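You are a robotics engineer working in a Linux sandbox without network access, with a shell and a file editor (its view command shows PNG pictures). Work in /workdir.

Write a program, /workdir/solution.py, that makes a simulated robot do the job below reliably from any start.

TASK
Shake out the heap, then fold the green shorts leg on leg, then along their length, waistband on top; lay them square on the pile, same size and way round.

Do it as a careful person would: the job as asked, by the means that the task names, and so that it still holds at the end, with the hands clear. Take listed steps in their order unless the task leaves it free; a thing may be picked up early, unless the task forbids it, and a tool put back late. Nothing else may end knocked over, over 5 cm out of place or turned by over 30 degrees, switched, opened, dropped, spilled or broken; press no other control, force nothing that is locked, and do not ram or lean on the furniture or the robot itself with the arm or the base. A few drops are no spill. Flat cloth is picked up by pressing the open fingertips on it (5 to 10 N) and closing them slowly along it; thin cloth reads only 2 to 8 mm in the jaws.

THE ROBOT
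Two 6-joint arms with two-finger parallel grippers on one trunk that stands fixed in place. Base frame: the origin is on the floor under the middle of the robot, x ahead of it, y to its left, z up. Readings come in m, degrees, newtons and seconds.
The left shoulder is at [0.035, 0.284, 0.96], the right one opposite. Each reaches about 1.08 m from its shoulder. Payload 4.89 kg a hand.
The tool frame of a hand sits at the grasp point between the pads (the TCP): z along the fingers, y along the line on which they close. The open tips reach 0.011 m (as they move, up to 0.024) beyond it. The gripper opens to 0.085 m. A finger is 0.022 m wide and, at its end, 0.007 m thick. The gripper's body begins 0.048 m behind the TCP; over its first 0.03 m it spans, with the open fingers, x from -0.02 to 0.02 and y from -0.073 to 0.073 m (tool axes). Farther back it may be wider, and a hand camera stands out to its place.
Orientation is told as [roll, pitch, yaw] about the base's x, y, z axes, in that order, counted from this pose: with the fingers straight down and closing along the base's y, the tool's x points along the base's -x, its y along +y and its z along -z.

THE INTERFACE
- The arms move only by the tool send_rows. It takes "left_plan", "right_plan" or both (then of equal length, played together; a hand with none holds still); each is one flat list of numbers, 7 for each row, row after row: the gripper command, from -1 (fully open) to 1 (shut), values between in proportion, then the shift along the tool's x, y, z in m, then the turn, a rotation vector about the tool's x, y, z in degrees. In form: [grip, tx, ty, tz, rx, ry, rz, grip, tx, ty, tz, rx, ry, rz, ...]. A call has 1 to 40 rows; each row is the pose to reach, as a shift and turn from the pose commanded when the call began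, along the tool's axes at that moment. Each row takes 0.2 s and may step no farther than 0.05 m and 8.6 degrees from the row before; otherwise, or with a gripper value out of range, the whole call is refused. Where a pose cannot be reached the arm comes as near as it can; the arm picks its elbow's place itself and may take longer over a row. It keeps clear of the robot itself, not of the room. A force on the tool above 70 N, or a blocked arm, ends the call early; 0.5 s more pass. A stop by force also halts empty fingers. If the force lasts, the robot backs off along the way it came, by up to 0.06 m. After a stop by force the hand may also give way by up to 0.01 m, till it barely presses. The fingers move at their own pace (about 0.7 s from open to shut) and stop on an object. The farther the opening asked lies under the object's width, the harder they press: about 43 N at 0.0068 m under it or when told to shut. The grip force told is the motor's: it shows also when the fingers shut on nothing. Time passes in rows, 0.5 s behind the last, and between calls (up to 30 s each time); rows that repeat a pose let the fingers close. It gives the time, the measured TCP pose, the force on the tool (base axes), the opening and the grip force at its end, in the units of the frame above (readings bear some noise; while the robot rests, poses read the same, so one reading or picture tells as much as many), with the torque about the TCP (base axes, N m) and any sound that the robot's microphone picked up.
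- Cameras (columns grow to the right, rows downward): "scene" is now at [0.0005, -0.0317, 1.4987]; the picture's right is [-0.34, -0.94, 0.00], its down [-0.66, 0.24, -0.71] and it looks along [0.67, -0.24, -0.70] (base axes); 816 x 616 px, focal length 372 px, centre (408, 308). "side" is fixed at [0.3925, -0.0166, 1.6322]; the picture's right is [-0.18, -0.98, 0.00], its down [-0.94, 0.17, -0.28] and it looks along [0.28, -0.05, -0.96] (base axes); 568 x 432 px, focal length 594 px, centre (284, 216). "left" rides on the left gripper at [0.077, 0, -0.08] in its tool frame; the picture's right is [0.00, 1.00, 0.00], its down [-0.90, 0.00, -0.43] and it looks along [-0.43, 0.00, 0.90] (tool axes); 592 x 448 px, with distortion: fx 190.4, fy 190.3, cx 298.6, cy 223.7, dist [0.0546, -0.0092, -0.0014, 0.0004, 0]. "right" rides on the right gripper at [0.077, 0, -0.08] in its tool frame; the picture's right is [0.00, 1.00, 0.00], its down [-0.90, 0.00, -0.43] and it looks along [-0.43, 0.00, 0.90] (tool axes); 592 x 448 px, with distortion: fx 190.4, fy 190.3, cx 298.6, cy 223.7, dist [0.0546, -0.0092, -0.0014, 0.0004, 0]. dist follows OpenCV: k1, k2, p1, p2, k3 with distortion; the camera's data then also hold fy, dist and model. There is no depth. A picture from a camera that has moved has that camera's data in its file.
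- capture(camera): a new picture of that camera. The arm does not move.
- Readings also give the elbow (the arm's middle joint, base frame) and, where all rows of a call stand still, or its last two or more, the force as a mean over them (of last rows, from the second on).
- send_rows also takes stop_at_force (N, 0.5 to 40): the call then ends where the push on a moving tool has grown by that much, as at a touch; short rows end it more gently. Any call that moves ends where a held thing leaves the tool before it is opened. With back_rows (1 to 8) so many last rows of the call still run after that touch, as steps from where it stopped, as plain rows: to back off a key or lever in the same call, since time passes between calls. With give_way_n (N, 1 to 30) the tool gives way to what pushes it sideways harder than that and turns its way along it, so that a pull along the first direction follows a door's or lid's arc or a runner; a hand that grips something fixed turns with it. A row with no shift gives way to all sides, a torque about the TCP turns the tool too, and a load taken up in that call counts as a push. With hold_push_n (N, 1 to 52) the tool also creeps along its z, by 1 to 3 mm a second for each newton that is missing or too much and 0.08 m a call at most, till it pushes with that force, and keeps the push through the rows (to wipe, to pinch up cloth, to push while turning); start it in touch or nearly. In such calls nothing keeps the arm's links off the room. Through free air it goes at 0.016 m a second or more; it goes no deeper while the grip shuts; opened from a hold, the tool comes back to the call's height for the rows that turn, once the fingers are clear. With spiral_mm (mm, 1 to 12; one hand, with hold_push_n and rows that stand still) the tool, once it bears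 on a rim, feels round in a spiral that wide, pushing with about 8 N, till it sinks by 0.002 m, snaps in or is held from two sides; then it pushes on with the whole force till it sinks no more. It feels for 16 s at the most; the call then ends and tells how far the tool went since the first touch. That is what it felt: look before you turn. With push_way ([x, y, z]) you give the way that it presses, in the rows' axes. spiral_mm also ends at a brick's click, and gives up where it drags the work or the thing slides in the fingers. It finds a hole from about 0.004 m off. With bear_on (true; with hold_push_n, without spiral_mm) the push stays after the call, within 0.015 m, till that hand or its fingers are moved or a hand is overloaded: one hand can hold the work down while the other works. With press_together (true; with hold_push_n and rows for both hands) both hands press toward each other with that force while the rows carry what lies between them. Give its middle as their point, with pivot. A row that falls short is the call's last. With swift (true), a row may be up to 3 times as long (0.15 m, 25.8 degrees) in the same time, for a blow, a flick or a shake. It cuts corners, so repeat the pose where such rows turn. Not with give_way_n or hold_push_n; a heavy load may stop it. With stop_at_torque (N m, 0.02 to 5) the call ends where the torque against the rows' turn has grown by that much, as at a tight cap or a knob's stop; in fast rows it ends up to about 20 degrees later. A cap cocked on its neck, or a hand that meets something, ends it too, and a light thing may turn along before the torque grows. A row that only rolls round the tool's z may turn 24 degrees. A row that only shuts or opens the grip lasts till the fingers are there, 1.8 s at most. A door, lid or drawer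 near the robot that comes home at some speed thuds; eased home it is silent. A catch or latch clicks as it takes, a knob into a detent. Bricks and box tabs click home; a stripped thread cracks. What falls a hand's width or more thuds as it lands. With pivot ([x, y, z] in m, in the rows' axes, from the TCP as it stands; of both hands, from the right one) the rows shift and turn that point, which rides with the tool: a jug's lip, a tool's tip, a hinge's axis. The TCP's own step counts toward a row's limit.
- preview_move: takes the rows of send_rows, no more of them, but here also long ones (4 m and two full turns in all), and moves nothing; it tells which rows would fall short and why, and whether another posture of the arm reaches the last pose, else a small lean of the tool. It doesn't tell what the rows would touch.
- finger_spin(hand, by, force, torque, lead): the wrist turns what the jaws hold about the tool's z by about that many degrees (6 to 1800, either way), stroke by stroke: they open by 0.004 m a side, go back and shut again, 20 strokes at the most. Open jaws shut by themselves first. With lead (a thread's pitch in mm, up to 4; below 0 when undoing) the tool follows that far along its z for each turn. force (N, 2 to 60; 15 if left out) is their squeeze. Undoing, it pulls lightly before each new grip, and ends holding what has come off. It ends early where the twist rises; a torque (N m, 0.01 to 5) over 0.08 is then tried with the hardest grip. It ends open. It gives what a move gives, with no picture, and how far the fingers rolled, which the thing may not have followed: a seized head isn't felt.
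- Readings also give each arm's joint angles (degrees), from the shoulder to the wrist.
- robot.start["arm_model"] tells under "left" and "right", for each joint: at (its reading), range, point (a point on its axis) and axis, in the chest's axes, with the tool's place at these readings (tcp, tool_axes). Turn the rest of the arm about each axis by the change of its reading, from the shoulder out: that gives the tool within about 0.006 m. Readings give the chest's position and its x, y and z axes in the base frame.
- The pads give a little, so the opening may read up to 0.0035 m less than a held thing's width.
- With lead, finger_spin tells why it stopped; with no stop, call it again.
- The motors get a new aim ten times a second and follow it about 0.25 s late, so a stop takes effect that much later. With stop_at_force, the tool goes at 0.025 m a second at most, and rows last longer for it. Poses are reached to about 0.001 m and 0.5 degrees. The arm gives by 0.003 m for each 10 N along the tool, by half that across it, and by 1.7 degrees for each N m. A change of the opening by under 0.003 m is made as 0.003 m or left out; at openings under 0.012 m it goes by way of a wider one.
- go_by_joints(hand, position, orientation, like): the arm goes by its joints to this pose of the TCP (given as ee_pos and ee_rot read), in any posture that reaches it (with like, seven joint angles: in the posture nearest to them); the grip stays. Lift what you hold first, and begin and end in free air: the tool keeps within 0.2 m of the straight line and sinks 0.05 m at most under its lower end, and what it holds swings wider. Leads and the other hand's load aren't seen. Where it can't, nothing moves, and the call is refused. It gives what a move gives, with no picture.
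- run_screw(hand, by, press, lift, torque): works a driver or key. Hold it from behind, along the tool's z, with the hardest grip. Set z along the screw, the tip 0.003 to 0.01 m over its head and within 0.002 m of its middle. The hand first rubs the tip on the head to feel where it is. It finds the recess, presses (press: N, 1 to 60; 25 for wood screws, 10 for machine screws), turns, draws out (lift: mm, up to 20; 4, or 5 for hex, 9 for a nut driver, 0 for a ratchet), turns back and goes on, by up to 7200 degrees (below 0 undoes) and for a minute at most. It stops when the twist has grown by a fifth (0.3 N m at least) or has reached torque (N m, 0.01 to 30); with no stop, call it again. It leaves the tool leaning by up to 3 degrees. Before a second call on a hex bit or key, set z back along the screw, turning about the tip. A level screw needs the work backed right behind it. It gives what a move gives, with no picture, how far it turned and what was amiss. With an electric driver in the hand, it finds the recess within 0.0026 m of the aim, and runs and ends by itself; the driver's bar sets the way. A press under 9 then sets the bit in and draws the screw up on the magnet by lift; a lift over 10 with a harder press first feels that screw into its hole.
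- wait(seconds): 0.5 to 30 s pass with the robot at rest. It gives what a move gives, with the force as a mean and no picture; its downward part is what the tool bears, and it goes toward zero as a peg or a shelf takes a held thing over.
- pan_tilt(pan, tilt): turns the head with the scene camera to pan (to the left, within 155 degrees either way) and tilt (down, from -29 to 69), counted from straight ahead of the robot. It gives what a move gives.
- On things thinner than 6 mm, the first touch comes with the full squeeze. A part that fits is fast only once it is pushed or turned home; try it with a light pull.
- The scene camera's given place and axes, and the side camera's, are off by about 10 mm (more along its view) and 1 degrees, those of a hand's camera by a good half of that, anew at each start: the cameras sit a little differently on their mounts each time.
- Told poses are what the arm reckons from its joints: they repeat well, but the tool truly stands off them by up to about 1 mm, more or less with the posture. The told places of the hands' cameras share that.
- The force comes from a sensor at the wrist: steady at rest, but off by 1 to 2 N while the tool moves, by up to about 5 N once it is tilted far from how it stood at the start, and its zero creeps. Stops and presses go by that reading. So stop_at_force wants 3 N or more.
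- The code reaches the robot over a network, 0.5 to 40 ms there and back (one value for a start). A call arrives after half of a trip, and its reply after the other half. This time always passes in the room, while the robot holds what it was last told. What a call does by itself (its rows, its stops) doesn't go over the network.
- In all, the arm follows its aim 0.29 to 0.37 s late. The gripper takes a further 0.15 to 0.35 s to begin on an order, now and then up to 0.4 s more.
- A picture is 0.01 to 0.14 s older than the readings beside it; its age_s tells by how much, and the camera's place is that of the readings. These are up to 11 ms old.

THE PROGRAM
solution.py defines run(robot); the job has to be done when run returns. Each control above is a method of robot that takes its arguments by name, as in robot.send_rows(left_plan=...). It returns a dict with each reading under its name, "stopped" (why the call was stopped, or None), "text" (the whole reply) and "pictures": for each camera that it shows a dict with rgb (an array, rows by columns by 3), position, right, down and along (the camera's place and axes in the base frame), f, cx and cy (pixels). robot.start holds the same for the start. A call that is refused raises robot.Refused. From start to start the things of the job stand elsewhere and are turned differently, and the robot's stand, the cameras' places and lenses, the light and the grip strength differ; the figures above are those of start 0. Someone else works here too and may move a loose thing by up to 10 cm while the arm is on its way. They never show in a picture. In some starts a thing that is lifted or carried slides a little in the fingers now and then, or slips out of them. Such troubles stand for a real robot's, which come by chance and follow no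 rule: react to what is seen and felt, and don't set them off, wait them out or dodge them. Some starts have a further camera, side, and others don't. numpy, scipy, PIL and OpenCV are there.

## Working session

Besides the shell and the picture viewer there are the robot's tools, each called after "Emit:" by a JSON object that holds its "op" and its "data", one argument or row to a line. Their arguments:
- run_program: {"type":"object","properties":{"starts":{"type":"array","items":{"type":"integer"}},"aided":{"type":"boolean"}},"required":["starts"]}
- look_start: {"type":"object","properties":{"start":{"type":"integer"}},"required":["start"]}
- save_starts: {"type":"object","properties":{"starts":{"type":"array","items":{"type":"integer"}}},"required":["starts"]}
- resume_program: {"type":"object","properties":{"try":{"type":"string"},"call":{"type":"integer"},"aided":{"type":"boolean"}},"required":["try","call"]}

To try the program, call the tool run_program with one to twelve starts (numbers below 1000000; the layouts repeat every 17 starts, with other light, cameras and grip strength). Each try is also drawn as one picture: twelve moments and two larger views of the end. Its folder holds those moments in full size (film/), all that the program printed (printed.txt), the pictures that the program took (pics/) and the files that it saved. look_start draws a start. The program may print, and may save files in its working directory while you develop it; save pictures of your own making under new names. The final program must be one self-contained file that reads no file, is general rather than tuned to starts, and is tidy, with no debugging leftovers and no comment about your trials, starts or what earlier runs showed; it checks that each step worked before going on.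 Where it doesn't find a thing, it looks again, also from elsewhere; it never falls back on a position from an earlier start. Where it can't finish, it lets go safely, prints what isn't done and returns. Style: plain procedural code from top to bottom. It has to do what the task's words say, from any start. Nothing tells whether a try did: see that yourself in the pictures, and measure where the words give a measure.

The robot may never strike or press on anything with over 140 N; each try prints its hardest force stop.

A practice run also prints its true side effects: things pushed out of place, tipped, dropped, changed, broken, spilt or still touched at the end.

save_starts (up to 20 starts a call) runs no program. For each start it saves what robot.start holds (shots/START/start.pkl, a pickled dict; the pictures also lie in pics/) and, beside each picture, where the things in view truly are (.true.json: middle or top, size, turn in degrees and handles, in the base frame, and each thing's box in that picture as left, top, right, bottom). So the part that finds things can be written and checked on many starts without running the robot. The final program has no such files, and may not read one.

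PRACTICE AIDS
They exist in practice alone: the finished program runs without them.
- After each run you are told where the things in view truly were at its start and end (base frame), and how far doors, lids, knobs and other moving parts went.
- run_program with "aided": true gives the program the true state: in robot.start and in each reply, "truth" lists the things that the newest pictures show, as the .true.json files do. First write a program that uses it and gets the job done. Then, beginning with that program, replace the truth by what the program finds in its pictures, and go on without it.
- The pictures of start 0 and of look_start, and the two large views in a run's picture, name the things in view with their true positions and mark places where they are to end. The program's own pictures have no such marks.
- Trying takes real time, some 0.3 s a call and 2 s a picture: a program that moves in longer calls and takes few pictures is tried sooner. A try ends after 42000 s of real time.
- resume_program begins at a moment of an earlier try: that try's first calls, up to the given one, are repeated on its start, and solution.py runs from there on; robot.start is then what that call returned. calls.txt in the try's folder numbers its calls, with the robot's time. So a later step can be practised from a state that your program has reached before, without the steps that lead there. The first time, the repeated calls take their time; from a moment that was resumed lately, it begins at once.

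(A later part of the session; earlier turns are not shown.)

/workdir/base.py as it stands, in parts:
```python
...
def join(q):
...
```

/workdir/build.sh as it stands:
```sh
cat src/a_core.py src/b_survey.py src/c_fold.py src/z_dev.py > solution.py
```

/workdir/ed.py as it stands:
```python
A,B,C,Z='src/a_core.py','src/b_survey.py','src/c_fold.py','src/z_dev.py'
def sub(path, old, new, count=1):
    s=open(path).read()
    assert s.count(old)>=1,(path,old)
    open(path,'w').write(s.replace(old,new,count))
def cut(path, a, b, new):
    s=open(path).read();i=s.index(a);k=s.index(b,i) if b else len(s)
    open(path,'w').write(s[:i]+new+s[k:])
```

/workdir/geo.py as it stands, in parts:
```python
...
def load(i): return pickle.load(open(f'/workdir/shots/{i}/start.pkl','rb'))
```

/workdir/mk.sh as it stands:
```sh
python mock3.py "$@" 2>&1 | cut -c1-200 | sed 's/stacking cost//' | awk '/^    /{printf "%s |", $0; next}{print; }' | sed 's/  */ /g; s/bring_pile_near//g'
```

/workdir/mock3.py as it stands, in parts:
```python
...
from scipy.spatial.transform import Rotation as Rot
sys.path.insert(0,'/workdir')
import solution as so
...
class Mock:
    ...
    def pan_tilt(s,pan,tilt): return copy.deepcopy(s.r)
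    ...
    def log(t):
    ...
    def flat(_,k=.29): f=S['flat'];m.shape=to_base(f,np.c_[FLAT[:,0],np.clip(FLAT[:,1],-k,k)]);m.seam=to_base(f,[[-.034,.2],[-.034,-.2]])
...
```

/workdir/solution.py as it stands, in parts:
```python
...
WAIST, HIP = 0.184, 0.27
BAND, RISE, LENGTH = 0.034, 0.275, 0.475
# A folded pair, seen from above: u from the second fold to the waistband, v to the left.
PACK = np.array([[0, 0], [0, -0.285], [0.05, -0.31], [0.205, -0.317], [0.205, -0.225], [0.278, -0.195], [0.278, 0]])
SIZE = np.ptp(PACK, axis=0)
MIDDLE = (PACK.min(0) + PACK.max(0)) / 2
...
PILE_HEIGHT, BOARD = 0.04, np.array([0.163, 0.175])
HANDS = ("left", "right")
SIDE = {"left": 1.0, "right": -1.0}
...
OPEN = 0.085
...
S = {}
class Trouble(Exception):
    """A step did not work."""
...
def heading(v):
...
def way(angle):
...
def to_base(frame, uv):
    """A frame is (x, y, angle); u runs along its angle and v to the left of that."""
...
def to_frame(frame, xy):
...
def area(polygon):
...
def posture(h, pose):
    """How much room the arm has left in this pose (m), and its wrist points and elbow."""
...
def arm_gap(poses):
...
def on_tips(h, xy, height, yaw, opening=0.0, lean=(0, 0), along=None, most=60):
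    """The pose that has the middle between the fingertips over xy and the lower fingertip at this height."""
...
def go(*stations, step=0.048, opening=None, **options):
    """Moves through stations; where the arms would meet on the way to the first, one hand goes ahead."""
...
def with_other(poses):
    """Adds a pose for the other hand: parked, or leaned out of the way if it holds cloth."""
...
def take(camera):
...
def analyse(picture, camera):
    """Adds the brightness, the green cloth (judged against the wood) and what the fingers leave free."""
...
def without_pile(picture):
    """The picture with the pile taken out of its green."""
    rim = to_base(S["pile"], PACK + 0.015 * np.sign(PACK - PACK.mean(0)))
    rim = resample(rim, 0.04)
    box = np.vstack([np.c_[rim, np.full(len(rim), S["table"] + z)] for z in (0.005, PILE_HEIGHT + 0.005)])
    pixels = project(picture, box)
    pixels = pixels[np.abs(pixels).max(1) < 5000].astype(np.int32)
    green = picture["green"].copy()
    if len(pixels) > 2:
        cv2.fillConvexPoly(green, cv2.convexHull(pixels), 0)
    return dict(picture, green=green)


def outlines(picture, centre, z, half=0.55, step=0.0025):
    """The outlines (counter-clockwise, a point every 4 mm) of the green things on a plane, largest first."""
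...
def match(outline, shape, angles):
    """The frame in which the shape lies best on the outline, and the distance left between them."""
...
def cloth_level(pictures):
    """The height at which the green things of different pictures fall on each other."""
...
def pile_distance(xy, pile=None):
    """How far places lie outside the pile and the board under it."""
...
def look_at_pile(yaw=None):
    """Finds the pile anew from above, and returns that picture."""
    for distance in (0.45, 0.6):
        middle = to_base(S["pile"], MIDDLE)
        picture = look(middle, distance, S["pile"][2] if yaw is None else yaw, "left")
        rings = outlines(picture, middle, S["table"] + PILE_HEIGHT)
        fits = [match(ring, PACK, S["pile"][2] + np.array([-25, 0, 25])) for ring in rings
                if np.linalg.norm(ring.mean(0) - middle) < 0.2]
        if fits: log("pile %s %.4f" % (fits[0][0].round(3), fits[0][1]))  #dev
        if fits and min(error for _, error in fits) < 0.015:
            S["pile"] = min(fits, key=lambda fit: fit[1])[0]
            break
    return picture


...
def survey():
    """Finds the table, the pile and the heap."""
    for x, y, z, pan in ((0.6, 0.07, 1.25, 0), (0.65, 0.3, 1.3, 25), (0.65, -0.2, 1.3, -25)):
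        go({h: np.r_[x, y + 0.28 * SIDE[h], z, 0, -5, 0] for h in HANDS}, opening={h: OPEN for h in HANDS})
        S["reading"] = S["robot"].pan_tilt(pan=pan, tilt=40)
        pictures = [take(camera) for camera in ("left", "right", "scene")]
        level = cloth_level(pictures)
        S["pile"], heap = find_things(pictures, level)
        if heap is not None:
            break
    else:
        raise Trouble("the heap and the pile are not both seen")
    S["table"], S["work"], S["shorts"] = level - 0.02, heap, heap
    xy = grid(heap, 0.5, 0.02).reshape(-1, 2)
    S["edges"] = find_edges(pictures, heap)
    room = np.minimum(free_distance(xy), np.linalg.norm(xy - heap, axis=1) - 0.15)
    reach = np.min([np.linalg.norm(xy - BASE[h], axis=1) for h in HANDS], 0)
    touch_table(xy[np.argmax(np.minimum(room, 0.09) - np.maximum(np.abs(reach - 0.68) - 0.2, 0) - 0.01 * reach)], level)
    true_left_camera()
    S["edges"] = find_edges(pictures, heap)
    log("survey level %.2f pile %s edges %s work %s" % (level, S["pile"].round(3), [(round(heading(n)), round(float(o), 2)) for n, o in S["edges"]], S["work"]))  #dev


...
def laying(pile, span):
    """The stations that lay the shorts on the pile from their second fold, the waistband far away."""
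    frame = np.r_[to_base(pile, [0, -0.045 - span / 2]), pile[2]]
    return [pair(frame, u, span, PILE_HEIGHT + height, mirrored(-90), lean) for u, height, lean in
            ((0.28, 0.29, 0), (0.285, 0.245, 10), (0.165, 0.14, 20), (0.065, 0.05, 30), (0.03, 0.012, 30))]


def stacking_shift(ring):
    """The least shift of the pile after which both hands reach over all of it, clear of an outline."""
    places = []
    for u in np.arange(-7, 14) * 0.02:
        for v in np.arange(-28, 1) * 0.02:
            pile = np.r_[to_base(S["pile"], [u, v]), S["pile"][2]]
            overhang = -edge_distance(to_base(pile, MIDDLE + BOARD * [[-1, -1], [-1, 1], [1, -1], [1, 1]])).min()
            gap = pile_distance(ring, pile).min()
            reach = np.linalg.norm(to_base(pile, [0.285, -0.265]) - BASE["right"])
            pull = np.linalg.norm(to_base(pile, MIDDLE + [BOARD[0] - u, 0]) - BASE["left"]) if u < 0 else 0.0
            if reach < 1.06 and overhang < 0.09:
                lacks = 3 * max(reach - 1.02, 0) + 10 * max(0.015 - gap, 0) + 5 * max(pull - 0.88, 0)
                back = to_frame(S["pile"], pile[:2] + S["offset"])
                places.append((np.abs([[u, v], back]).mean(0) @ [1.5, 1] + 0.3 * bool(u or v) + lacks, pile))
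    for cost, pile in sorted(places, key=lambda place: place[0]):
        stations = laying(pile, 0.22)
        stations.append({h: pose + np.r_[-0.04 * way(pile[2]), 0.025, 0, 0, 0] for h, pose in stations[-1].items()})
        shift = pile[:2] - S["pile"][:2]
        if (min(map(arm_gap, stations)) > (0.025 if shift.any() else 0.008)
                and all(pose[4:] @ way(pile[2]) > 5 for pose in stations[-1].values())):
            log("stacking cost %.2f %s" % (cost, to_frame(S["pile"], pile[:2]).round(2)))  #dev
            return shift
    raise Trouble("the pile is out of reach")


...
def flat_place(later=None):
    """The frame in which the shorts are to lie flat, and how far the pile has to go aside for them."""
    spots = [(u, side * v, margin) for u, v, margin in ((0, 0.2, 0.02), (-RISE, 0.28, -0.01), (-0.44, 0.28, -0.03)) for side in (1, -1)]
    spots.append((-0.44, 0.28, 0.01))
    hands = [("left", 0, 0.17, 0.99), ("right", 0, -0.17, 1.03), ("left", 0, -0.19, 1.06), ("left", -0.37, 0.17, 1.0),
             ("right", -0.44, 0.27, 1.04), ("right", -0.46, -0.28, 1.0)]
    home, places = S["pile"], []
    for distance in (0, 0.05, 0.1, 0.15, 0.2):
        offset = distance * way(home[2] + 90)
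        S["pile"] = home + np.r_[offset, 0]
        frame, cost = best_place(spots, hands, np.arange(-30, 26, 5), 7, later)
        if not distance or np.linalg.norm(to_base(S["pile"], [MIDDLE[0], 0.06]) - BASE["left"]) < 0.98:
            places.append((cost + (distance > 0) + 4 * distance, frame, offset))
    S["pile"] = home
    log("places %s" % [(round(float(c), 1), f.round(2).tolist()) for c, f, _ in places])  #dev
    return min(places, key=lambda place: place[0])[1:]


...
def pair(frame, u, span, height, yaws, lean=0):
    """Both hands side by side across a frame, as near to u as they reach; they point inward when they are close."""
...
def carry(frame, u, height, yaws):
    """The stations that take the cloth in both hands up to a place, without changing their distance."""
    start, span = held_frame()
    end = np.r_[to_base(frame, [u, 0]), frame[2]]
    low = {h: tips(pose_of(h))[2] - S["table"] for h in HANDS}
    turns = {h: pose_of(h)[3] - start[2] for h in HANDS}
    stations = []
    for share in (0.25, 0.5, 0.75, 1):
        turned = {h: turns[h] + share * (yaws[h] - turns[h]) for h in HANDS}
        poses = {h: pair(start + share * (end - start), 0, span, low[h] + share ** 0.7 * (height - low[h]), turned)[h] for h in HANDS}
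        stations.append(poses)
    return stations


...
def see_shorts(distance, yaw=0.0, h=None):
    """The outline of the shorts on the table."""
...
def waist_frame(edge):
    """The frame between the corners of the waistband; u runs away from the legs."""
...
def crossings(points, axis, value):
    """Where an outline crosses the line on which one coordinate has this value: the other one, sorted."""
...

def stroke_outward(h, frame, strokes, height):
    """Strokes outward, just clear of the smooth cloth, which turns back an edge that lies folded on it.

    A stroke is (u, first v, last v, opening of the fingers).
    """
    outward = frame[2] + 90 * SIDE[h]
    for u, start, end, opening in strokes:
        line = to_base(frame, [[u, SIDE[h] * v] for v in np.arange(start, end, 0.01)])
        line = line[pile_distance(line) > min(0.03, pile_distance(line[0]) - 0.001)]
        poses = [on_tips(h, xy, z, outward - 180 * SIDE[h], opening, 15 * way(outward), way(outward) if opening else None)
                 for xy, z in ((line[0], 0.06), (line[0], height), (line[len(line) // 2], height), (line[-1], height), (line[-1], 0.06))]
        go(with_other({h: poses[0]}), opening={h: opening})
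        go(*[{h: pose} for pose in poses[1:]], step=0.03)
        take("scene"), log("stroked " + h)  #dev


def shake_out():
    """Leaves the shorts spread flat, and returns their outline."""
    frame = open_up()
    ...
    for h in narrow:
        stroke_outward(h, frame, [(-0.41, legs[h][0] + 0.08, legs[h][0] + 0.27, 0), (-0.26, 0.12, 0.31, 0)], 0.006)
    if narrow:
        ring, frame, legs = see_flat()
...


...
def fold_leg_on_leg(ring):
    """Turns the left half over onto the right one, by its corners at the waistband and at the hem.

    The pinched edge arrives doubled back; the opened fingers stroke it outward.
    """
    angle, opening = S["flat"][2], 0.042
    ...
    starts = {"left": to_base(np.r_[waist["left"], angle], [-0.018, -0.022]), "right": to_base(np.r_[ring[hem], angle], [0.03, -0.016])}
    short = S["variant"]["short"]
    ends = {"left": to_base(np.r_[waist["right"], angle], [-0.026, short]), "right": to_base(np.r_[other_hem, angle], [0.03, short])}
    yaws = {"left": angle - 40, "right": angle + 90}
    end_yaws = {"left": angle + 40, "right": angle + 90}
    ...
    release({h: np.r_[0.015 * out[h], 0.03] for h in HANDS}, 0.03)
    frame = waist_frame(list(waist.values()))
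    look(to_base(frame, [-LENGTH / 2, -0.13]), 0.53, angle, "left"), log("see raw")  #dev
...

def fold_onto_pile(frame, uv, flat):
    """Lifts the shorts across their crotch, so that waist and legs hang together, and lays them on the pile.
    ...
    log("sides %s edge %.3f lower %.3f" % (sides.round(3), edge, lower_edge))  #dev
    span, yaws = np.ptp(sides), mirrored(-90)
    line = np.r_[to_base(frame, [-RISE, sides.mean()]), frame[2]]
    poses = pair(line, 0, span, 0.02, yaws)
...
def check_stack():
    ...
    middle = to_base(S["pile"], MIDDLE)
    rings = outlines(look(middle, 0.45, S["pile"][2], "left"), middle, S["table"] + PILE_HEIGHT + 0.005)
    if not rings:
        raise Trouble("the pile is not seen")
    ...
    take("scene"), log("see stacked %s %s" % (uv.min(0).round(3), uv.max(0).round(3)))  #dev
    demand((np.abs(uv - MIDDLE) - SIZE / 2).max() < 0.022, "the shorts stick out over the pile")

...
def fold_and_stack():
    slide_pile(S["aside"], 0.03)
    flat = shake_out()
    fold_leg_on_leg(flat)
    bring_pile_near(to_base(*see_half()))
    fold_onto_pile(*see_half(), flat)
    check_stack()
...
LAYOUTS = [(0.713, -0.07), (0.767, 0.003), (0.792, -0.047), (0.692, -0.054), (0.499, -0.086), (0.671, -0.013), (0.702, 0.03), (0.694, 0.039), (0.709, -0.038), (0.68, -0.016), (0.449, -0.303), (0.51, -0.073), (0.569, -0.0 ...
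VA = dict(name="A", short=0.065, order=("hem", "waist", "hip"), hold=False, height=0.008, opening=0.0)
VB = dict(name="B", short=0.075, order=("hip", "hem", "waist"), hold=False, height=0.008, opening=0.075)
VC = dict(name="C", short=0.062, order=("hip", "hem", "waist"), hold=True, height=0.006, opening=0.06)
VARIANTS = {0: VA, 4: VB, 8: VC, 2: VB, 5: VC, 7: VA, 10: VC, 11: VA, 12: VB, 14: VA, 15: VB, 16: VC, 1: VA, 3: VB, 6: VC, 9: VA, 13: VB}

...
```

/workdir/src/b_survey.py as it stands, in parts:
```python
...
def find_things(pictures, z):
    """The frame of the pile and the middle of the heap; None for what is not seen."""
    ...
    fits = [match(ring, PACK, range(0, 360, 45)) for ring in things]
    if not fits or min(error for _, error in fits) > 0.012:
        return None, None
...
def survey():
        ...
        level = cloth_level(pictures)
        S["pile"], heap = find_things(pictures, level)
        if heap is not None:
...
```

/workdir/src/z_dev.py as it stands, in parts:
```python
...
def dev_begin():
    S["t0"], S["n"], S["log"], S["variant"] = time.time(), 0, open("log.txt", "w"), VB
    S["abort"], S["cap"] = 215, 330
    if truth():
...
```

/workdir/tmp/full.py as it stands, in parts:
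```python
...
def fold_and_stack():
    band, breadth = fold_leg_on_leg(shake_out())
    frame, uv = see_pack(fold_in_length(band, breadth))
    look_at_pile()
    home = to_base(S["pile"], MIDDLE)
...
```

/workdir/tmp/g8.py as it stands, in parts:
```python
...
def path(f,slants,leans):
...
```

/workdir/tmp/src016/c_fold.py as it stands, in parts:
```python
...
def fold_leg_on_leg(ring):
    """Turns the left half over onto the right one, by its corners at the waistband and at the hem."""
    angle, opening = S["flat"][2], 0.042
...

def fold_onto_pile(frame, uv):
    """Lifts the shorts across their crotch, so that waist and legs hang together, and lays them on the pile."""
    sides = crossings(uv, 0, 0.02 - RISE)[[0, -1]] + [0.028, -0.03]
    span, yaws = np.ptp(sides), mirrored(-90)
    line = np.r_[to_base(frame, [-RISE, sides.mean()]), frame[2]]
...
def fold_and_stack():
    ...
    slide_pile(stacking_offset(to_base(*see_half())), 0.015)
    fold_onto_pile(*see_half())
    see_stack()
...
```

```bash
cd /workdir && mkdir -p tmp/src020 && cp src/*.py tmp/src020/ && cat > tmp/e21.py <<'EOF'
import sys; sys.path.insert(0,'/workdir')
from ed import *
sub(A,'PACK = np.array([[0, 0], [0, -0.285], [0.05, -0.31], [0.205, -0.317], [0.205, -0.225], [0.278, -0.195], [0.278, 0]])',
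 'PACK = np.array([[0, 0], [0.002, -0.27], [0.06, -0.288], [0.182, -0.296], [0.194, -0.278], [0.194, -0.207], [0.226, -0.188],\n                 [0.258, -0.185], [0.261, 0]])')
sub(A,'PACK + 0.015 * np.sign','PACK + 0.025 * np.sign')
sub(B,'min(error for _, error in fits) < 0.015','min(error for _, error in fits) < 0.02')
cut(B,'    for x, y, z, pan in ((0.6','        level = cloth_level','''    pictures = []
    for x, y, lean, pan in ((0.6, 0.07, -5, 0), (0.52, 0.2, 15, 25), (0.52, -0.15, 15, -25)):
        go({h: np.r_[x, y + 0.28 * SIDE[h], 1.25, 0, lean, 0] for h in HANDS}, opening={h: OPEN for h in HANDS})
        S["reading"] = S["robot"].pan_tilt(pan=pan, tilt=40)
        pictures += [take(camera) for camera in ("left", "right", "scene")]
''')
sub(B,'[0, -0.045 - span / 2]','[0, -0.025 - span / 2]')
sub(B,'((0.28, 0.29, 0), (0.285, 0.245, 10), (0.165, 0.14, 20), (0.065, 0.05, 30), (0.03, 0.012, 30))','((0.26, 0.28, 0), (0.265, 0.233, 10), (0.15, 0.135, 20), (0.055, 0.05, 30), (0.021, 0.012, 30))')
sub(B,'[0.285, -0.265]','[0.265, -0.25]')
sub(B,'[MIDDLE[0], 0.06]','[MIDDLE[0], 0.073]')
sub(C,'''"""The stations that take the cloth in both hands up to a place, without changing their distance."""''','''"""The stations that take the cloth in both hands up to a place, a little slack between them."""''')
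sub(C,'pair(start + share * (end - start), 0, span, low[h]','pair(start + share * (end - start), 0, span - 0.02 * (span > 0.25), low[h]')
cut(C,'def stroke_outward','def shake_out','''def stroke_outward(h, frame, u, start, end, heights, lean=15):
    """Strokes outward with shut fingers, just clear of the smooth cloth, which turns back an edge that lies folded on it."""
    outward = frame[2] + 90 * SIDE[h]
    line = to_base(frame, [[u, SIDE[h] * v] for v in np.linspace(start, end, 20)])
    line = line[pile_distance(line) > min(0.03, pile_distance(line[0]) - 0.001)]
    poses = [on_tips(h, xy, z, outward - 180 * SIDE[h], 0, lean * way(outward)) for xy, z in
             ((line[0], 0.06), (line[0], heights[0]), (line[len(line) // 2], heights[0]), (line[-1], heights[1]), (line[-1], 0.07))]
    go(with_other({h: poses[0]}), opening={h: 0})
    go(*[{h: pose} for pose in poses[1:]], step=0.03)
    log("stroked " + h)  #dev


''')
sub(C,'''        stroke_outward(h, frame, [(-0.41, legs[h][0] + 0.08, legs[h][0] + 0.27, 0), (-0.26, 0.12, 0.31, 0)], 0.006)
''','''        stroke_outward(h, frame, -0.41, legs[h][0] + 0.08, legs[h][0] + 0.27, (0.007, 0.009))
        stroke_outward(h, frame, -0.26, 0.13, 0.28, (0.008, 0.012))
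''')
cut(C,'    short = S["variant"]["short"]','    yaws = {"left": angle - 40','''    ends = {"left": to_base(np.r_[waist["right"], angle], [-0.026, 0.07]), "right": to_base(np.r_[other_hem, angle], [0.03, 0.07])}
''')
cut(C,'    frame = waist_frame(list(waist.values()))','def fold_onto_pile','''

def see_half(h="left"):
    """The frame of the once folded shorts, at the waistband's end of their fold, and their outline in it."""
    frame = S["flat"]
    S["shorts"] = to_base(frame, [-LENGTH / 2, -0.13])
    ring = see_shorts(0.5, frame[2], h)
    uv = to_frame(frame, ring)
    top = uv[:, 0].max()
    far, near = (crossings(uv, 0, top - u)[-1] for u in (0.07, 0.25))
    frame = np.r_[to_base(frame, [top - 0.07, far]), frame[2] + heading([0.18, far - near])]
    uv = to_frame(frame, ring)
    frame[:2] = to_base(frame, [np.mean([crossings(uv, 1, v)[-1] for v in (-0.04, -0.09, -0.14)]), 0])
    uv = to_frame(frame, ring)
    widths = np.array([np.ptp(crossings(uv, 0, u)) for u in (-0.04, -RISE, -0.38)])
    log("see half %s %s %s %.3f" % (widths.round(3), uv.min(0).round(3), uv.max(0).round(3), area(ring)))  #dev
    if np.abs(widths - [WAIST, HIP, HIP]).max() > 0.06:
        raise Trouble("the legs do not lie on each other")
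    return frame, uv


def smooth_half():
    """The edge that was carried over arrives doubled back; strokes turn it out, from the hem to the waistband."""
    variant = S["variant"]
    for u, start, end in ((-0.405, 0.125, 0.285), (-0.2, 0.075, 0.24), (-0.04, 0.055, 0.185)):
        frame, uv = see_half("right")
        stroke_outward("right", frame, u, start, end, variant["heights"], variant["lean"])


''')
sub(C,'''    """Turns the left half over onto the right one, by its corners at the waistband and at the hem.

    The pinched edge arrives doubled back; the opened fingers stroke it outward.
    """''','''    """Turns the left half over onto the right one, by its corners at the waistband and at the hem."""''')
cut(C,'def fold_onto_pile','    span, yaws = np.ptp(sides)','''def fold_onto_pile(frame, uv):
    """Lifts the shorts across their crotch, so that waist and legs hang together, and lays them on the pile."""
    sides = crossings(uv, 0, 0.02 - SIZE[0])[[0, -1]] + [0.033, -0.03]
''')
sub(C,'[-RISE, sides.mean()]','[-SIZE[0], sides.mean()]')
sub(C,'S["table"] + PILE_HEIGHT + 0.005)\n    if not rings','S["table"] + PILE_HEIGHT + 0.015)\n    if not rings')
sub(C,'.max() < 0.022, "the shorts stick','.max() < 0.02, "the shorts stick')
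sub(C,'''    flat = shake_out()
    fold_leg_on_leg(flat)
''','''    fold_leg_on_leg(shake_out())
    smooth_half()
''')
sub(C,'fold_onto_pile(*see_half(), flat)','fold_onto_pile(*see_half())')
cut(Z,'VA = dict','VARIANTS','''VA = dict(name="A", heights=(0.012, 0.012), lean=15)
VB = dict(name="B", heights=(0.017, 0.017), lean=15)
VC = dict(name="C", heights=(0.012, 0.022), lean=-10)
''')
EOF
python tmp/e21.py && sh build.sh && sed -i 's/("stroke_outward",flat)/XX/' mock3.py && grep -n "stroke_outward" mock3.py && python - <<'EOF'
import solution as so, numpy as np
so.S["table"]=0
for x,y,lean in ((0.6,0.07,-5),(0.52,0.2,15),(0.52,-0.15,15)):
    P={h:np.r_[x,y+0.28*so.SIDE[h],1.25,0,lean,0] for h in so.HANDS}
    print([round(so.posture(h,P[h])[0],3) for h in P],so.arm_gap(P))
EOF
```

```text
107:    for n,a in (('survey',none),('open_up',none),('take_lowest_point',none),('lay_flat',lambda _:flat(_,.22)),('stroke_outward',flat),('fold_leg_on_leg',half),('slide_pile',none),('bring_pile_near',none),('fold_onto_pile',gone)): wrap(n,a)
[np.float64(0.096), np.float64(0.074)] 0.34455689400307576
[np.float64(0.102), np.float64(0.153)] 0.3343046004404916
[np.float64(0.173), np.float64(0.097)] 0.3411198070663025
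```

```bash
cd /workdir && cat > tmp/e.py <<'EOF'
import sys; sys.path.insert(0,'/workdir')
from ed import *
cut(C,'def fold_onto_pile','    span, yaws = np.ptp(sides)','''def fold_onto_pile(frame, uv):
    """Lifts the shorts across their crotch, so that waist and legs hang together, and lays them on the pile.

    Where one half lies wider than the other, the right hand keeps farther in, so that it takes both.
    """
    edge, fold = crossings(uv, 0, 0.02 - SIZE[0])[[0, -1]]
    sides = np.array([edge + np.clip(0.028 + 2 * (fold - edge - HIP + 0.018), 0.028, 0.05), fold - 0.03])
    log("sides %s edge %.3f" % (sides.round(3), edge))  #dev
''')
sub('mock3.py',"('stroke_outward',flat)","('smooth_half',none),('stroke_outward',lambda _:None if m.stage=='smooth_half' else flat(_))")
EOF
python tmp/e.py && sh build.sh && time sh mk.sh 0,1,2,3,4,5,6,7,8,9,10,11,12,13,14,15,16 VC
```

```text
Traceback (most recent call last):
 File "/workdir/mock3.py", line 134, in <module>
 for vv in sys.argv[2].split(','): trial(i,getattr(so,vv,vv),int(sys.argv[3]) if len(sys.argv)>3 else 0,len(sys.argv)>4) | ~~~~~^^^^^^^^^^^^^^^^^^^^^^^^^^^^^^^^^^^^^^^^^^^^^^^^^^^^^^^^^^^^^^^^^^^^^^^^^^^^^^^^ | File "/workdir/mock3.py", line 121, in trial
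real	0m2.141s
user	0m2.090s
sys	0m0.177s
```

```bash
cd /workdir && cat > e10.py <<'EOF'
import sys,glob,pickle,numpy as np
import solution as so
OLD=np.array([[0, 0], [0, -0.285], [0.05, -0.31], [0.205, -0.317], [0.205, -0.225], [0.278, -0.195], [0.278, 0]])
for d in sorted(glob.glob('runs/01[789]_start*')+glob.glob('runs/020_start*')+glob.glob('runs/006_start*')):
    fs=[glob.glob(d+'/snap_0%d_*'%k) for k in (1,2,3)]
    if not all(fs): continue
    so.S.update(wood={})
    ps=[so.analyse(pickle.load(open(f[0],'rb')),c) for f,c in zip(fs,('left','right','scene'))]
    z=so.cloth_level(ps);out=[]
    for shape,zz in ((OLD,z),(so.PACK,z),(so.PACK,z+.02)):
        th=[r for p in ps for r in so.outlines(p,[0.7,0.15],zz,0.9,0.004) if 0.02<so.area(r)<0.2]
        fits=[so.match(r,shape,range(0,360,45)) for r in th]
        k=np.argmin([e for _,e in fits]);mid=th[k].mean(0)
        oth=[e for r,(_,e) in zip(th,fits) if np.linalg.norm(r.mean(0)-mid)>.2]
        out.append('%.4f (%.4f) %.0f'%(fits[k][1],min(oth+[1]),fits[k][0][2]))
    print(d[5:],'%.2f'%z,' | '.join(out),flush=True)
EOF
time python e10.py
```

```text
006_start0 0.75 0.0060 (0.0377) 2 | 0.0164 (0.0281) -2 | 0.0098 (0.0309) -0
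006_start1 0.76 0.0045 (0.0361) -14 | 0.0055 (0.0261) -14 | 0.0049 (0.0294) -14
006_start11 0.76 0.0034 (0.0399) -16 | 0.0078 (0.0303) -15 | 0.0047 (0.0337) -16
006_start15 0.78 0.0073 (0.0414) 27 | 0.0027 (0.0318) 26 | 0.0047 (0.0355) 26
006_start2 0.78 0.0071 (0.0397) -6 | 0.0043 (0.0296) -8 | 0.0030 (0.0323) -7
006_start3 0.76 0.0046 (0.0388) 10 | 0.0030 (0.0293) 11 | 0.0027 (0.0329) 10
006_start4 0.77 0.0061 (0.0431) -16 | 0.0059 (0.0333) -14 | 0.0030 (0.0368) -16
006_start5 0.76 0.0035 (0.0372) 1 | 0.0047 (0.0278) 1 | 0.0032 (0.0316) 2
006_start6 0.77 0.0039 (0.0376) 17 | 0.0079 (0.0278) 18 | 0.0069 (0.0309) 16
006_start7 0.75 0.0032 (0.0372) 17 | 0.0071 (0.0278) 17 | 0.0040 (0.0317) 18
006_start8 0.78 0.0092 (0.0424) 7 | 0.0023 (0.0321) 9 | 0.0039 (0.0351) 8
006_start9 0.75 0.0048 (0.0385) 5 | 0.0062 (0.0287) 5 | 0.0031 (0.0314) 6
017_start36 0.77 0.0048 (0.0355) -7 | 0.0031 (0.0257) -8 | 0.0038 (0.0286) -7
017_start37 0.75 0.0032 (0.0386) 11 | 0.0054 (0.0289) 10 | 0.0032 (0.0320) 10
017_start39 0.77 0.0043 (0.0375) 1 | 0.0043 (0.0275) 1 | 0.0033 (0.0305) 2
017_start40 0.75 0.0038 (0.0362) 18 | 0.0103 (0.0264) 16 | 0.0070 (0.0295) 18
017_start42 0.74 0.0033 (0.0382) 9 | 0.0057 (0.0282) 9 | 0.0030 (0.0315) 10
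017_start43 0.79 0.0051 (0.0403) 3 | 0.0038 (0.0302) 5 | 0.0055 (0.0333) 3
017_start45 0.76 0.0035 (0.0436) -17 | 0.0099 (0.0339) -15 | 0.0046 (0.0371) -16
017_start46 0.76 0.0039 (0.0335) -30 | 0.0038 (0.0239) -29 | 0.0042 (0.0265) -29
017_start47 0.76 0.0036 (0.0356) -9 | 0.0127 (0.0260) -7 | 0.0071 (0.0297) -9
017_start48 0.77 0.0043 (0.0357) 8 | 0.0070 (0.0258) 9 | 0.0060 (0.0283) 6
017_start49 0.76 0.0043 (0.0406) 25 | 0.0094 (0.0306) 27 | 0.0045 (0.0335) 25
017_start50 0.78 0.0110 (0.0389) -7 | 0.0039 (0.0290) -9 | 0.0050 (0.0322) -9
018_start51 0.76 0.0041 (0.0399) 1 | 0.0067 (0.0299) 2 | 0.0039 (0.0324) 3
018_start52 0.77 0.0063 (0.0388) -14 | 0.0063 (0.0288) -15 | 0.0040 (0.0317) -15
018_start53 0.75 0.0037 (0.0313) -7 | 0.0074 (0.0216) -7 | 0.0033 (0.0245) -8
018_start54 0.78 0.0059 (0.0400) 10 | 0.0034 (0.0299) 10 | 0.0025 (0.0324) 10
018_start55 0.76 0.0044 (0.0422) -16 | 0.0078 (0.0326) -16 | 0.0034 (0.0360) -16
018_start57 0.76 0.0043 (0.0368) 18 | 0.0070 (0.0271) 17 | 0.0047 (0.0303) 18
018_start58 0.77 0.0072 (0.0416) 16 | 0.0042 (0.0319) 17 | 0.0031 (0.0345) 18
018_start60 0.75 0.0044 (0.0369) 5 | 0.0070 (0.0273) 4 | 0.0035 (0.0306) 5
018_start61 0.78 0.0049 (0.0445) 10 | 0.0043 (0.0342) 10 | 0.0025 (0.0371) 11
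018_start63 0.75 0.0051 (0.0359) -30 | 0.0079 (0.0261) -31 | 0.0045 (0.0288) -30
018_start65 0.76 0.0067 (0.0373) 6 | 0.0062 (0.0276) 6 | 0.0042 (0.0303) 6
018_start67 0.74 0.0055 (0.0350) -8 | 0.0069 (0.0253) -9 | 0.0042 (0.0277) -9
019_start68 0.75 0.0036 (0.0374) 2 | 0.0091 (0.0278) 0 | 0.0043 (0.0301) 1
019_start69 0.76 0.0050 (0.0378) -15 | 0.0085 (0.0279) -15 | 0.0054 (0.0307) -15
019_start70 0.74 0.0030 (0.0372) -8 | 0.0056 (0.0271) -8 | 0.0035 (0.0300) -8
019_start71 0.76 0.0047 (0.0407) 10 | 0.0046 (0.0310) 8 | 0.0027 (0.0344) 10
019_start72 0.75 0.0035 (0.0414) -16 | 0.0090 (0.0313) -15 | 0.0052 (0.0347) -16
019_start74 0.75 0.0053 (0.0371) 18 | 0.0074 (0.0275) 17 | 0.0044 (0.0306) 18
019_start77 0.75 0.0040 (0.0367) 5 | 0.0079 (0.0270) 5 | 0.0037 (0.0296) 5
019_start78 0.76 0.0036 (0.0423) 10 | 0.0083 (0.0320) 9 | 0.0039 (0.0349) 10
019_start80 0.78 0.0056 (0.0361) -30 | 0.0035 (0.0262) -29 | 0.0060 (0.0291) -29
019_start81 0.76 0.0036 (0.0356) -9 | 0.0093 (0.0259) -8 | 0.0045 (0.0295) -9
019_start82 0.77 0.0056 (0.0361) 7 | 0.0072 (0.0265) 6 | 0.0041 (0.0293) 6
019_start84 0.77 0.0044 (0.0311) -7 | 0.0088 (0.0219) -8 | 0.0054 (0.0245) -9
020_start100 0.77 0.0054 (0.0417) 26 | 0.0048 (0.0320) 26 | 0.0033 (0.0351) 25
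020_start101 0.76 0.0211 (0.0314) -6 | 0.0169 (0.0220) -7 | 0.0177 (0.0248) -7
020_start85 0.78 0.0069 (0.0401) 1 | 0.0027 (0.0300) 1 | 0.0034 (0.0330) 1
020_start87 0.76 0.0045 (0.0365) -7 | 0.0048 (0.0267) -8 | 0.0023 (0.0294) -8
020_start89 0.73 0.0035 (0.0392) -15 | 0.0102 (0.0291) -14 | 0.0062 (0.0327) -15
020_start90 0.79 0.0046 (0.0404) 3 | 0.0028 (0.0305) 3 | 0.0067 (0.0333) 2
020_start92 0.76 0.0059 (0.0416) 17 | 0.0044 (0.0316) 16 | 0.0025 (0.0343) 17
020_start93 0.78 0.0077 (0.0405) 8 | 0.0025 (0.0306) 9 | 0.0030 (0.0333) 9
020_start95 0.77 0.0034 (0.0446) 10 | 0.0042 (0.0343) 9 | 0.0026 (0.0372) 10
020_start96 0.77 0.0045 (0.0421) -17 | 0.0057 (0.0323) -16 | 0.0025 (0.0356) -17
020_start97 0.74 0.0059 (0.0333) -29 | 0.0144 (0.0238) -33 | 0.0101 (0.0265) -32
020_start99 0.77 0.0065 (0.0352) 7 | 0.0057 (0.0255) 7 | 0.0032 (0.0282) 7
real	2m31.320s
user	2m23.807s
sys	0m0.970s
```

```bash
cd /workdir && cat > tmp/e.py <<'EOF'
import sys; sys.path.insert(0,'/workdir')
from ed import *
sub(B,'find_things(pictures, level)','find_things(pictures, level + PILE_HEIGHT / 2)')
sub(B,'min(error for _, error in fits) > 0.012','min(error for _, error in fits) > 0.014')
EOF
python tmp/e.py && sh build.sh && time sh mk.sh 0,1,2,3,4,5,6,7,8,9,10,11,12,13,14,15,16 VC
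```

```text
 look 0.46 [-0. -0.16] |  0.46 [-0. -0.16] |  0.08 [0. 0.] |0 t 251 calls 116 [16, 14, 30, 35, 96, 20, 35, 12, 26, 14, 18] flat [0.92 0.09 5. ] aside 0.00 offset [ 0. -0.] gaps {'open_up': 0.02, 'spread': 0.05}
 look 0.40 [ 0. -0.1] |  0.47 [-0. -0.24] |  0.05 [0. 0.] |1 t 264 calls 122 [15, 24, 31, 34, 99, 21, 35, 13, 25, 15, 17] flat [ 0.96 0.12 -5. ] aside 0.15 offset [ 0. -0.] gaps {'fold_leg': 0.04, 'fold_ont': 0.03}
 look 0.04 [0. 0.] |  0.43 [ 0. -0.22] |  0.02 [0. 0.] |2 t 253 calls 116 [16, 15, 30, 34, 96, 20, 35, 13, 26, 15, 17] flat [ 0.96 0.06 -5. ] aside 0.20 offset [ 0. -0.02] gaps {}
 look 0.11 [0. 0.] |  0.47 [-0.02 -0.24] |  0.04 [0. 0.] |3 t 265 calls 122 [15, 25, 30, 35, 97, 20, 35, 12, 26, 15, 18] flat [0.94 0.07 0. ] aside 0.20 offset [-0.01 0. ] gaps {'fold_leg': 0.05}
 look 0.55 [0.16 0. ] |  0.55 [0.16 0. ] |  0.13 [0. 0.] |4 t 256 calls 116 [16, 18, 30, 33, 98, 20, 34, 12, 25, 13, 18] flat [ 0.85 0.09 15. ] aside 0.00 offset [ 0. -0.] gaps {'fold_ont': 0.02}
 look 0.38 [-0. -0.08] |  0.46 [-0. -0.22] |  0.05 [0. 0.] |5 t 264 calls 122 [15, 24, 30, 34, 99, 20, 35, 12, 25, 15, 17] flat [0.96 0.12 0. ] aside 0.15 offset [ 0. -0.] gaps {}
 look 0.64 [-0.14 -0.12] |  0.64 [-0.14 -0.12] |  0.23 [0. 0.] |6 t 259 calls 116 [15, 12, 30, 35, 100, 20, 35, 13, 26, 19, 18] flat [ 0.94 0.05 -5. ] aside 0.00 offset [0. 0.] gaps {}
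 look 0.47 [-0.08 -0.04] |  0.56 [-0.08 -0.24] |  0.09 [0. 0.] |7 t 261 calls 122 [15, 23, 30, 34, 96, 20, 35, 12, 25, 16, 18] flat [0.95 0.11 0. ] aside 0.20 offset [0. 0.] gaps {'fold_leg': 0.03}
 look 0.40 [ 0. -0.1] |  0.50 [ 0. -0.3] |  0.05 [0. 0.] |8 t 262 calls 122 [15, 25, 30, 35, 96, 20, 35, 12, 25, 16, 17] flat [0.96 0.1 0. ] aside 0.20 offset [ 0. -0.] gaps {'fold_leg': 0.04}
 look 0.40 [-0. -0.1] |  0.51 [-0. -0.3] |  0.05 [0. 0.] |9 t 263 calls 122 [15, 25, 30, 33, 95, 21, 35, 12, 26, 16, 17] flat [0.95 0.08 0. ] aside 0.20 offset [ 0. -0.] gaps {'fold_leg': 0.04}
 look 0.46 [ 0. -0.16] |  0.46 [ 0. -0.16] |  0.08 [0. 0.] |10 t 252 calls 116 [17, 15, 30, 34, 96, 20, 34, 12, 25, 14, 17] flat [ 0.77 -0.06 25. ] aside 0.00 offset [-0. 0.] gaps {}
 ('look', 'right') (-0.02, [0.34, -0.23, 1.0, 87.48, 11.55, 6.85]) | look 0.56 [ 0.16 -0.02] |  0.56 [ 0.16 -0.02] |  0.13 [0. 0.] |11 t 252 calls 116 [16, 18, 30, 35, 95, 20, 34, 12, 24, 13, 18] flat [ 0.87 0.13 20. ] aside 0.00 offset [0. 0.] gaps {'fold_ont': 0.03}
 look 0.44 [ 0. -0.14] |  0.44 [ 0. -0.14] |  0.07 [0. 0.] |12 t 251 calls 116 [16, 14, 30, 34, 97, 20, 35, 13, 26, 14, 18] flat [ 0.87 -0.14 -30. ] aside 0.00 offset [-0. -0.] gaps {'fold_leg': 0.04}
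 look 1.30 [ 0.18 -0.22] |  0.91 [ 0.18 -0.34] |  0.67 [0.04 0. ] |  0.38 [0. 0.] |13 t 287 calls 134 [16, 40, 29, 34, 96, 20, 35, 13, 26, 25, 17] flat [ 0.82 0.24 -5. ] aside 0.10 offset [ 0. -0.] gaps {'fold_leg': 0.01, 'fold_ont': 0.04}
 look 0.67 [-0.12 -0.1 ] |  0.75 [-0.12 -0.26] |  0.21 [0. 0.] |14 t 274 calls 128 [16, 33, 30, 35, 98, 20, 35, 13, 25, 16, 17] flat [ 1. 0.12 -5. ] aside 0.15 offset [ 0. -0.] gaps {'fold_leg': 0.05}
 look 0.56 [-0.04 -0.1 ] |  0.63 [-0.06 -0.34] |  0.12 [0. 0.] |15 t 265 calls 122 [15, 26, 30, 34, 96, 20, 35, 12, 26, 17, 17] flat [0.91 0.21 5. ] aside 0.20 offset [-0. -0.] gaps {}
 look 0.48 [-0. -0.16] |  0.53 [-0. -0.26] |  0.09 [0. 0.] |16 t 264 calls 122 [15, 24, 30, 36, 97, 20, 35, 13, 26, 15, 17] flat [ 1. 0.12 -5. ] aside 0.10 offset [-0. -0.] gaps {'fold_leg': 0.05}
real	4m34.148s
user	4m18.186s
sys	0m18.771s
```

```bash
cd /workdir && sed -i 's/S\["abort"\], S\["cap"\] = 215, 330/S["abort"], S["cap"] = 150, 300/' src/z_dev.py && sh build.sh && python -c "import solution" && df -h /workdir | tail -1
```

```text
/dev/vda        252G  5.0G   77G   7% /
```

Emit:
{"op": "run_program", "data": {
  "starts": [102,103,105,106,107,108,109,110,111,114,115,118],
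  "aided": true
}}

```text
start 102: the program ran to its end; ended at 397 s after 173 calls; force stops 0; side effects: none; picture: runs/021_start102/film.png
truly, at the start (base frame, m): green hiking shorts middle [0.713, -0.07, 0.773], its own corners (two of the hem, then the upper outer ends) [[0.668, -0.052, 0.741], [0.653, -0.168, 0.741], [0.758, -0.201, 0.745], [0.809, -0.059, 0.743]], the middle of its top edge [0.721, -0.149, 0.741], 19% lying open
truly, at the end (base frame, m): green hiking shorts middle [0.614, 0.6, 0.794], its own corners (two of the hem, then the upper outer ends) [[0.651, 0.473, 0.79], [0.725, 0.454, 0.788], [0.741, 0.548, 0.787], [0.754, 0.593, 0.801]], the middle of its top edge [0.746, 0.734, 0.789], 29% lying open; folded green shorts middle [0.634, 0.568, 0.773], turned -88.0 degrees; folded green shorts middle [0.627, 0.566, 0.757], turned -91.0 degrees; pile board middle [0.638, 0.573, 0.744], turned -90.0 degrees

start 103: the program ran to its end; ended at 290 s after 127 calls; force stops 0; side effects: none; picture: runs/021_start103/film.png
truly, at the start (base frame, m): green hiking shorts middle [0.767, 0.003, 0.773], its own corners (two of the hem, then the upper outer ends) [[0.72, 0.015, 0.741], [0.721, -0.102, 0.741], [0.829, -0.121, 0.745], [0.861, 0.027, 0.743]], the middle of its top edge [0.785, -0.074, 0.741], 19% lying open; folded green shorts middle [0.671, 0.523, 0.773], turned -104.0 degrees; folded green shorts middle [0.671, 0.534, 0.757], turned -107.0 degrees; pile board middle [0.676, 0.528, 0.744], turned -105.0 degrees
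truly, at the end (base frame, m): green hiking shorts middle [0.659, 0.561, 0.793], its own corners (two of the hem, then the upper outer ends) [[0.718, 0.427, 0.785], [0.705, 0.396, 0.792], [0.799, 0.506, 0.785], [0.764, 0.492, 0.812]], the middle of its top edge [0.822, 0.642, 0.81], 30% lying open; folded green shorts middle [0.672, 0.53, 0.773], turned -103.0 degrees; folded green shorts middle [0.671, 0.541, 0.757], turned -106.0 degrees; pile board middle [0.677, 0.534, 0.744], turned -105.0 degrees

start 105: the program ran to its end; ended at 314 s after 140 calls; force stops 0; side effects: none; picture: runs/021_start105/film.png
truly, at the start (base frame, m): green hiking shorts middle [0.692, -0.054, 0.773], its own corners (two of the hem, then the upper outer ends) [[0.652, -0.026, 0.741], [0.611, -0.136, 0.741], [0.705, -0.192, 0.745], [0.788, -0.066, 0.743]], the middle of its top edge [0.681, -0.133, 0.741], 19% lying open; folded green shorts middle [0.663, 0.394, 0.773], turned -78.0 degrees; folded green shorts middle [0.657, 0.399, 0.757], turned -80.0 degrees; pile board middle [0.665, 0.4, 0.744], turned -79.0 degrees
truly, at the end (base frame, m): green hiking shorts middle [0.64, 0.413, 0.795], its own corners (two of the hem, then the upper outer ends) [[0.766, 0.289, 0.779], [0.703, 0.308, 0.782], [0.763, 0.432, 0.821], [0.768, 0.381, 0.788]], the middle of its top edge [0.758, 0.557, 0.788], 29% lying open; folded green shorts middle [0.662, 0.395, 0.773], turned -78.0 degrees; folded green shorts middle [0.657, 0.401, 0.757], turned -80.0 degrees; pile board middle [0.665, 0.401, 0.744], turned -79.0 degrees

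start 106: the program ran to its end; ended at 271 s after 118 calls; force stops 0; side effects: none; picture: runs/021_start106/film.png
truly, at the start (base frame, m): green hiking shorts middle [0.499, -0.086, 0.773], its own corners (two of the hem, then the upper outer ends) [[0.451, -0.086, 0.741], [0.48, -0.2, 0.741], [0.589, -0.192, 0.745], [0.585, -0.041, 0.743]], the middle of its top edge [0.536, -0.157, 0.741], 19% lying open
truly, at the end (base frame, m): green hiking shorts middle [0.704, 0.034, 0.763], its own corners (two of the hem, then the upper outer ends) [[0.437, 0.049, 0.742], [0.922, 0.077, 0.746], [0.713, -0.07, 0.749], [0.718, 0.074, 0.773]], the middle of its top edge [0.797, 0.04, 0.746], 25% lying open
Not done: the waistband does not show

start 107: the program ran to its end; ended at 309 s after 136 calls; force stops 0; side effects: none; picture: runs/021_start107/film.png
truly, at the start (base frame, m): green hiking shorts middle [0.671, -0.013, 0.773], its own corners (two of the hem, then the upper outer ends) [[0.623, -0.005, 0.741], [0.632, -0.122, 0.741], [0.741, -0.133, 0.745], [0.763, 0.016, 0.743]], the middle of its top edge [0.694, -0.089, 0.741], 19% lying open; folded green shorts middle [0.648, 0.513, 0.773], turned -87.0 degrees; folded green shorts middle [0.64, 0.512, 0.757], turned -89.0 degrees; pile board middle [0.651, 0.518, 0.744], turned -88.0 degrees
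truly, at the end (base frame, m): green hiking shorts middle [0.773, 0.098, 0.766], its own corners (two of the hem, then the upper outer ends) [[0.684, 0.053, 0.796], [0.978, 0.032, 0.752], [0.787, 0.14, 0.747], [0.798, 0.119, 0.763]], the middle of its top edge [0.886, 0.082, 0.77], 24% lying open; folded green shorts middle [0.649, 0.509, 0.773], turned -87.0 degrees; folded green shorts middle [0.641, 0.508, 0.757], turned -90.0 degrees; pile board middle [0.652, 0.514, 0.744], turned -88.0 degrees
Not done: the waistband does not show

start 108: the program ran to its end; ended at 408 s after 182 calls; force stops 0; side effects: none; picture: runs/021_start108/film.png
truly, at the start (base frame, m): green hiking shorts middle [0.702, 0.03, 0.773], its own corners (two of the hem, then the upper outer ends) [[0.656, 0.047, 0.741], [0.645, -0.07, 0.741], [0.751, -0.1, 0.745], [0.798, 0.044, 0.743]], the middle of its top edge [0.712, -0.049, 0.741], 19% lying open; folded green shorts middle [0.706, 0.553, 0.773], turned -71.0 degrees; folded green shorts middle [0.694, 0.563, 0.757], turned -73.0 degrees; pile board middle [0.708, 0.559, 0.744], turned -72.0 degrees
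truly, at the end (base frame, m): green hiking shorts middle [0.681, 0.576, 0.792], its own corners (two of the hem, then the upper outer ends) [[0.792, 0.469, 0.784], [0.822, 0.462, 0.785], [0.827, 0.58, 0.786], [0.781, 0.581, 0.826]], the middle of its top edge [0.779, 0.735, 0.803], 30% lying open; folded green shorts middle [0.705, 0.555, 0.773], turned -73.0 degrees; folded green shorts middle [0.695, 0.563, 0.757], turned -75.0 degrees; pile board middle [0.707, 0.561, 0.744], turned -74.0 degrees

start 109: the program ran to its end; ended at 346 s after 159 calls; force stops 0; side effects: none; picture: runs/021_start109/film.png
truly, at the start (base frame, m): green hiking shorts middle [0.694, 0.039, 0.773], its own corners (two of the hem, then the upper outer ends) [[0.646, 0.038, 0.741], [0.679, -0.075, 0.741], [0.788, -0.062, 0.745], [0.778, 0.088, 0.743]], the middle of its top edge [0.733, -0.03, 0.741], 19% lying open; folded green shorts middle [0.672, 0.459, 0.773], turned -71.0 degrees; folded green shorts middle [0.66, 0.469, 0.757], turned -74.0 degrees; pile board middle [0.674, 0.466, 0.744], turned -72.0 degrees
truly, at the end (base frame, m): green hiking shorts middle [0.645, 0.475, 0.792], its own corners (two of the hem, then the upper outer ends) [[0.747, 0.346, 0.787], [0.777, 0.36, 0.79], [0.797, 0.47, 0.783], [0.768, 0.489, 0.826]], the middle of its top edge [0.74, 0.645, 0.795], 30% lying open; folded green shorts middle [0.67, 0.456, 0.773], turned -72.0 degrees; folded green shorts middle [0.659, 0.465, 0.757], turned -75.0 degrees; pile board middle [0.672, 0.463, 0.744], turned -74.0 degrees

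start 110: the program ran to its end; ended at 302 s after 133 calls; force stops 0; side effects: none; picture: runs/021_start110/film.png
truly, at the start (base frame, m): green hiking shorts middle [0.709, -0.038, 0.773], its own corners (two of the hem, then the upper outer ends) [[0.662, -0.031, 0.741], [0.673, -0.148, 0.741], [0.783, -0.156, 0.745], [0.801, -0.006, 0.743]], the middle of its top edge [0.735, -0.114, 0.741], 18% lying open
truly, at the end (base frame, m): green hiking shorts middle [0.659, 0.521, 0.791], its own corners (two of the hem, then the upper outer ends) [[0.742, 0.441, 0.782], [0.752, 0.398, 0.782], [0.806, 0.509, 0.783], [0.776, 0.493, 0.81]], the middle of its top edge [0.77, 0.665, 0.807], 29% lying open; folded green shorts middle [0.677, 0.496, 0.773], turned -80.0 degrees; folded green shorts middle [0.671, 0.5, 0.757], turned -83.0 degrees; pile board middle [0.68, 0.502, 0.744], turned -82.0 degrees

start 111: the program ran to its end; ended at 292 s after 127 calls; force stops 0; side effects: none; picture: runs/021_start111/film.png
truly, at the start (base frame, m): green hiking shorts middle [0.68, -0.016, 0.773], its own corners (two of the hem, then the upper outer ends) [[0.635, 0.001, 0.741], [0.621, -0.116, 0.741], [0.727, -0.147, 0.745], [0.776, -0.004, 0.743]], the middle of its top edge [0.689, -0.096, 0.741], 19% lying open; folded green shorts middle [0.695, 0.409, 0.773], turned -84.0 degrees; folded green shorts middle [0.689, 0.41, 0.757], turned -87.0 degrees; pile board middle [0.699, 0.414, 0.744], turned -85.0 degrees
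truly, at the end (base frame, m): green hiking shorts middle [0.677, 0.455, 0.794], its own corners (two of the hem, then the upper outer ends) [[0.672, 0.392, 0.783], [0.796, 0.336, 0.784], [0.83, 0.422, 0.786], [0.828, 0.427, 0.809]], the middle of its top edge [0.807, 0.601, 0.799], 29% lying open; folded green shorts middle [0.695, 0.416, 0.773], turned -85.0 degrees; folded green shorts middle [0.688, 0.417, 0.757], turned -88.0 degrees; pile board middle [0.699, 0.422, 0.744], turned -87.0 degrees

start 114: the program ran to its end; ended at 270 s after 120 calls; force stops 0; side effects: none; picture: runs/021_start114/film.png
truly, at the start (base frame, m): green hiking shorts middle [0.569, -0.062, 0.773], its own corners (two of the hem, then the upper outer ends) [[0.544, -0.021, 0.741], [0.462, -0.105, 0.741], [0.526, -0.194, 0.745], [0.652, -0.111, 0.743]], the middle of its top edge [0.528, -0.13, 0.741], 18% lying open
truly, at the end (base frame, m): green hiking shorts middle [0.736, -0.079, 0.77], its own corners (two of the hem, then the upper outer ends) [[0.781, -0.174, 0.742], [0.61, -0.033, 0.8], [0.698, 0.037, 0.746], [0.9, -0.165, 0.75]], the middle of its top edge [0.759, -0.131, 0.741], 22% lying open
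Not done: the waistband does not show

start 115: the program ran to its end; ended at 165 s after 71 calls; force stops 0; side effects: none; picture: runs/021_start115/film.png
truly, at the start (base frame, m): green hiking shorts middle [0.573, 0.204, 0.773], its own corners (two of the hem, then the upper outer ends) [[0.525, 0.194, 0.741], [0.578, 0.089, 0.741], [0.684, 0.121, 0.745], [0.646, 0.267, 0.743]], the middle of its top edge [0.624, 0.143, 0.741], 19% lying open; folded green shorts middle [0.489, 0.74, 0.773], turned -98.0 degrees
truly, at the end (base frame, m): green hiking shorts middle [0.572, 0.335, 0.747], its own corners (two of the hem, then the upper outer ends) [[0.377, 0.598, 0.755], [0.326, 0.099, 0.741], [0.769, 0.135, 0.742], [0.807, 0.443, 0.748]], the middle of its top edge [0.794, 0.296, 0.742], 80% lying open
Not done: the shorts do not lie flat

start 118: the program ran to its end; ended at 318 s after 136 calls; force stops 0; side effects: none; picture: runs/021_start118/film.png
truly, at the start (base frame, m): green hiking shorts middle [0.781, 0.09, 0.773], its own corners (two of the hem, then the upper outer ends) [[0.741, 0.118, 0.741], [0.699, 0.008, 0.741], [0.793, -0.049, 0.745], [0.877, 0.077, 0.743]], the middle of its top edge [0.77, 0.011, 0.741], 19% lying open; folded green shorts middle [0.754, 0.522, 0.773], turned -98.0 degrees; folded green shorts middle [0.749, 0.53, 0.757], turned -100.0 degrees; pile board middle [0.759, 0.526, 0.744], turned -99.0 degrees
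truly, at the end (base frame, m): green hiking shorts middle [0.76, 0.157, 0.744], its own corners (two of the hem, then the upper outer ends) [[0.528, 0.287, 0.756], [0.519, -0.084, 0.691], [0.97, -0.021, 0.741], [0.983, 0.291, 0.741]], the middle of its top edge [0.989, 0.148, 0.742], 75% lying open
Not done: the shorts do not lie flat
```

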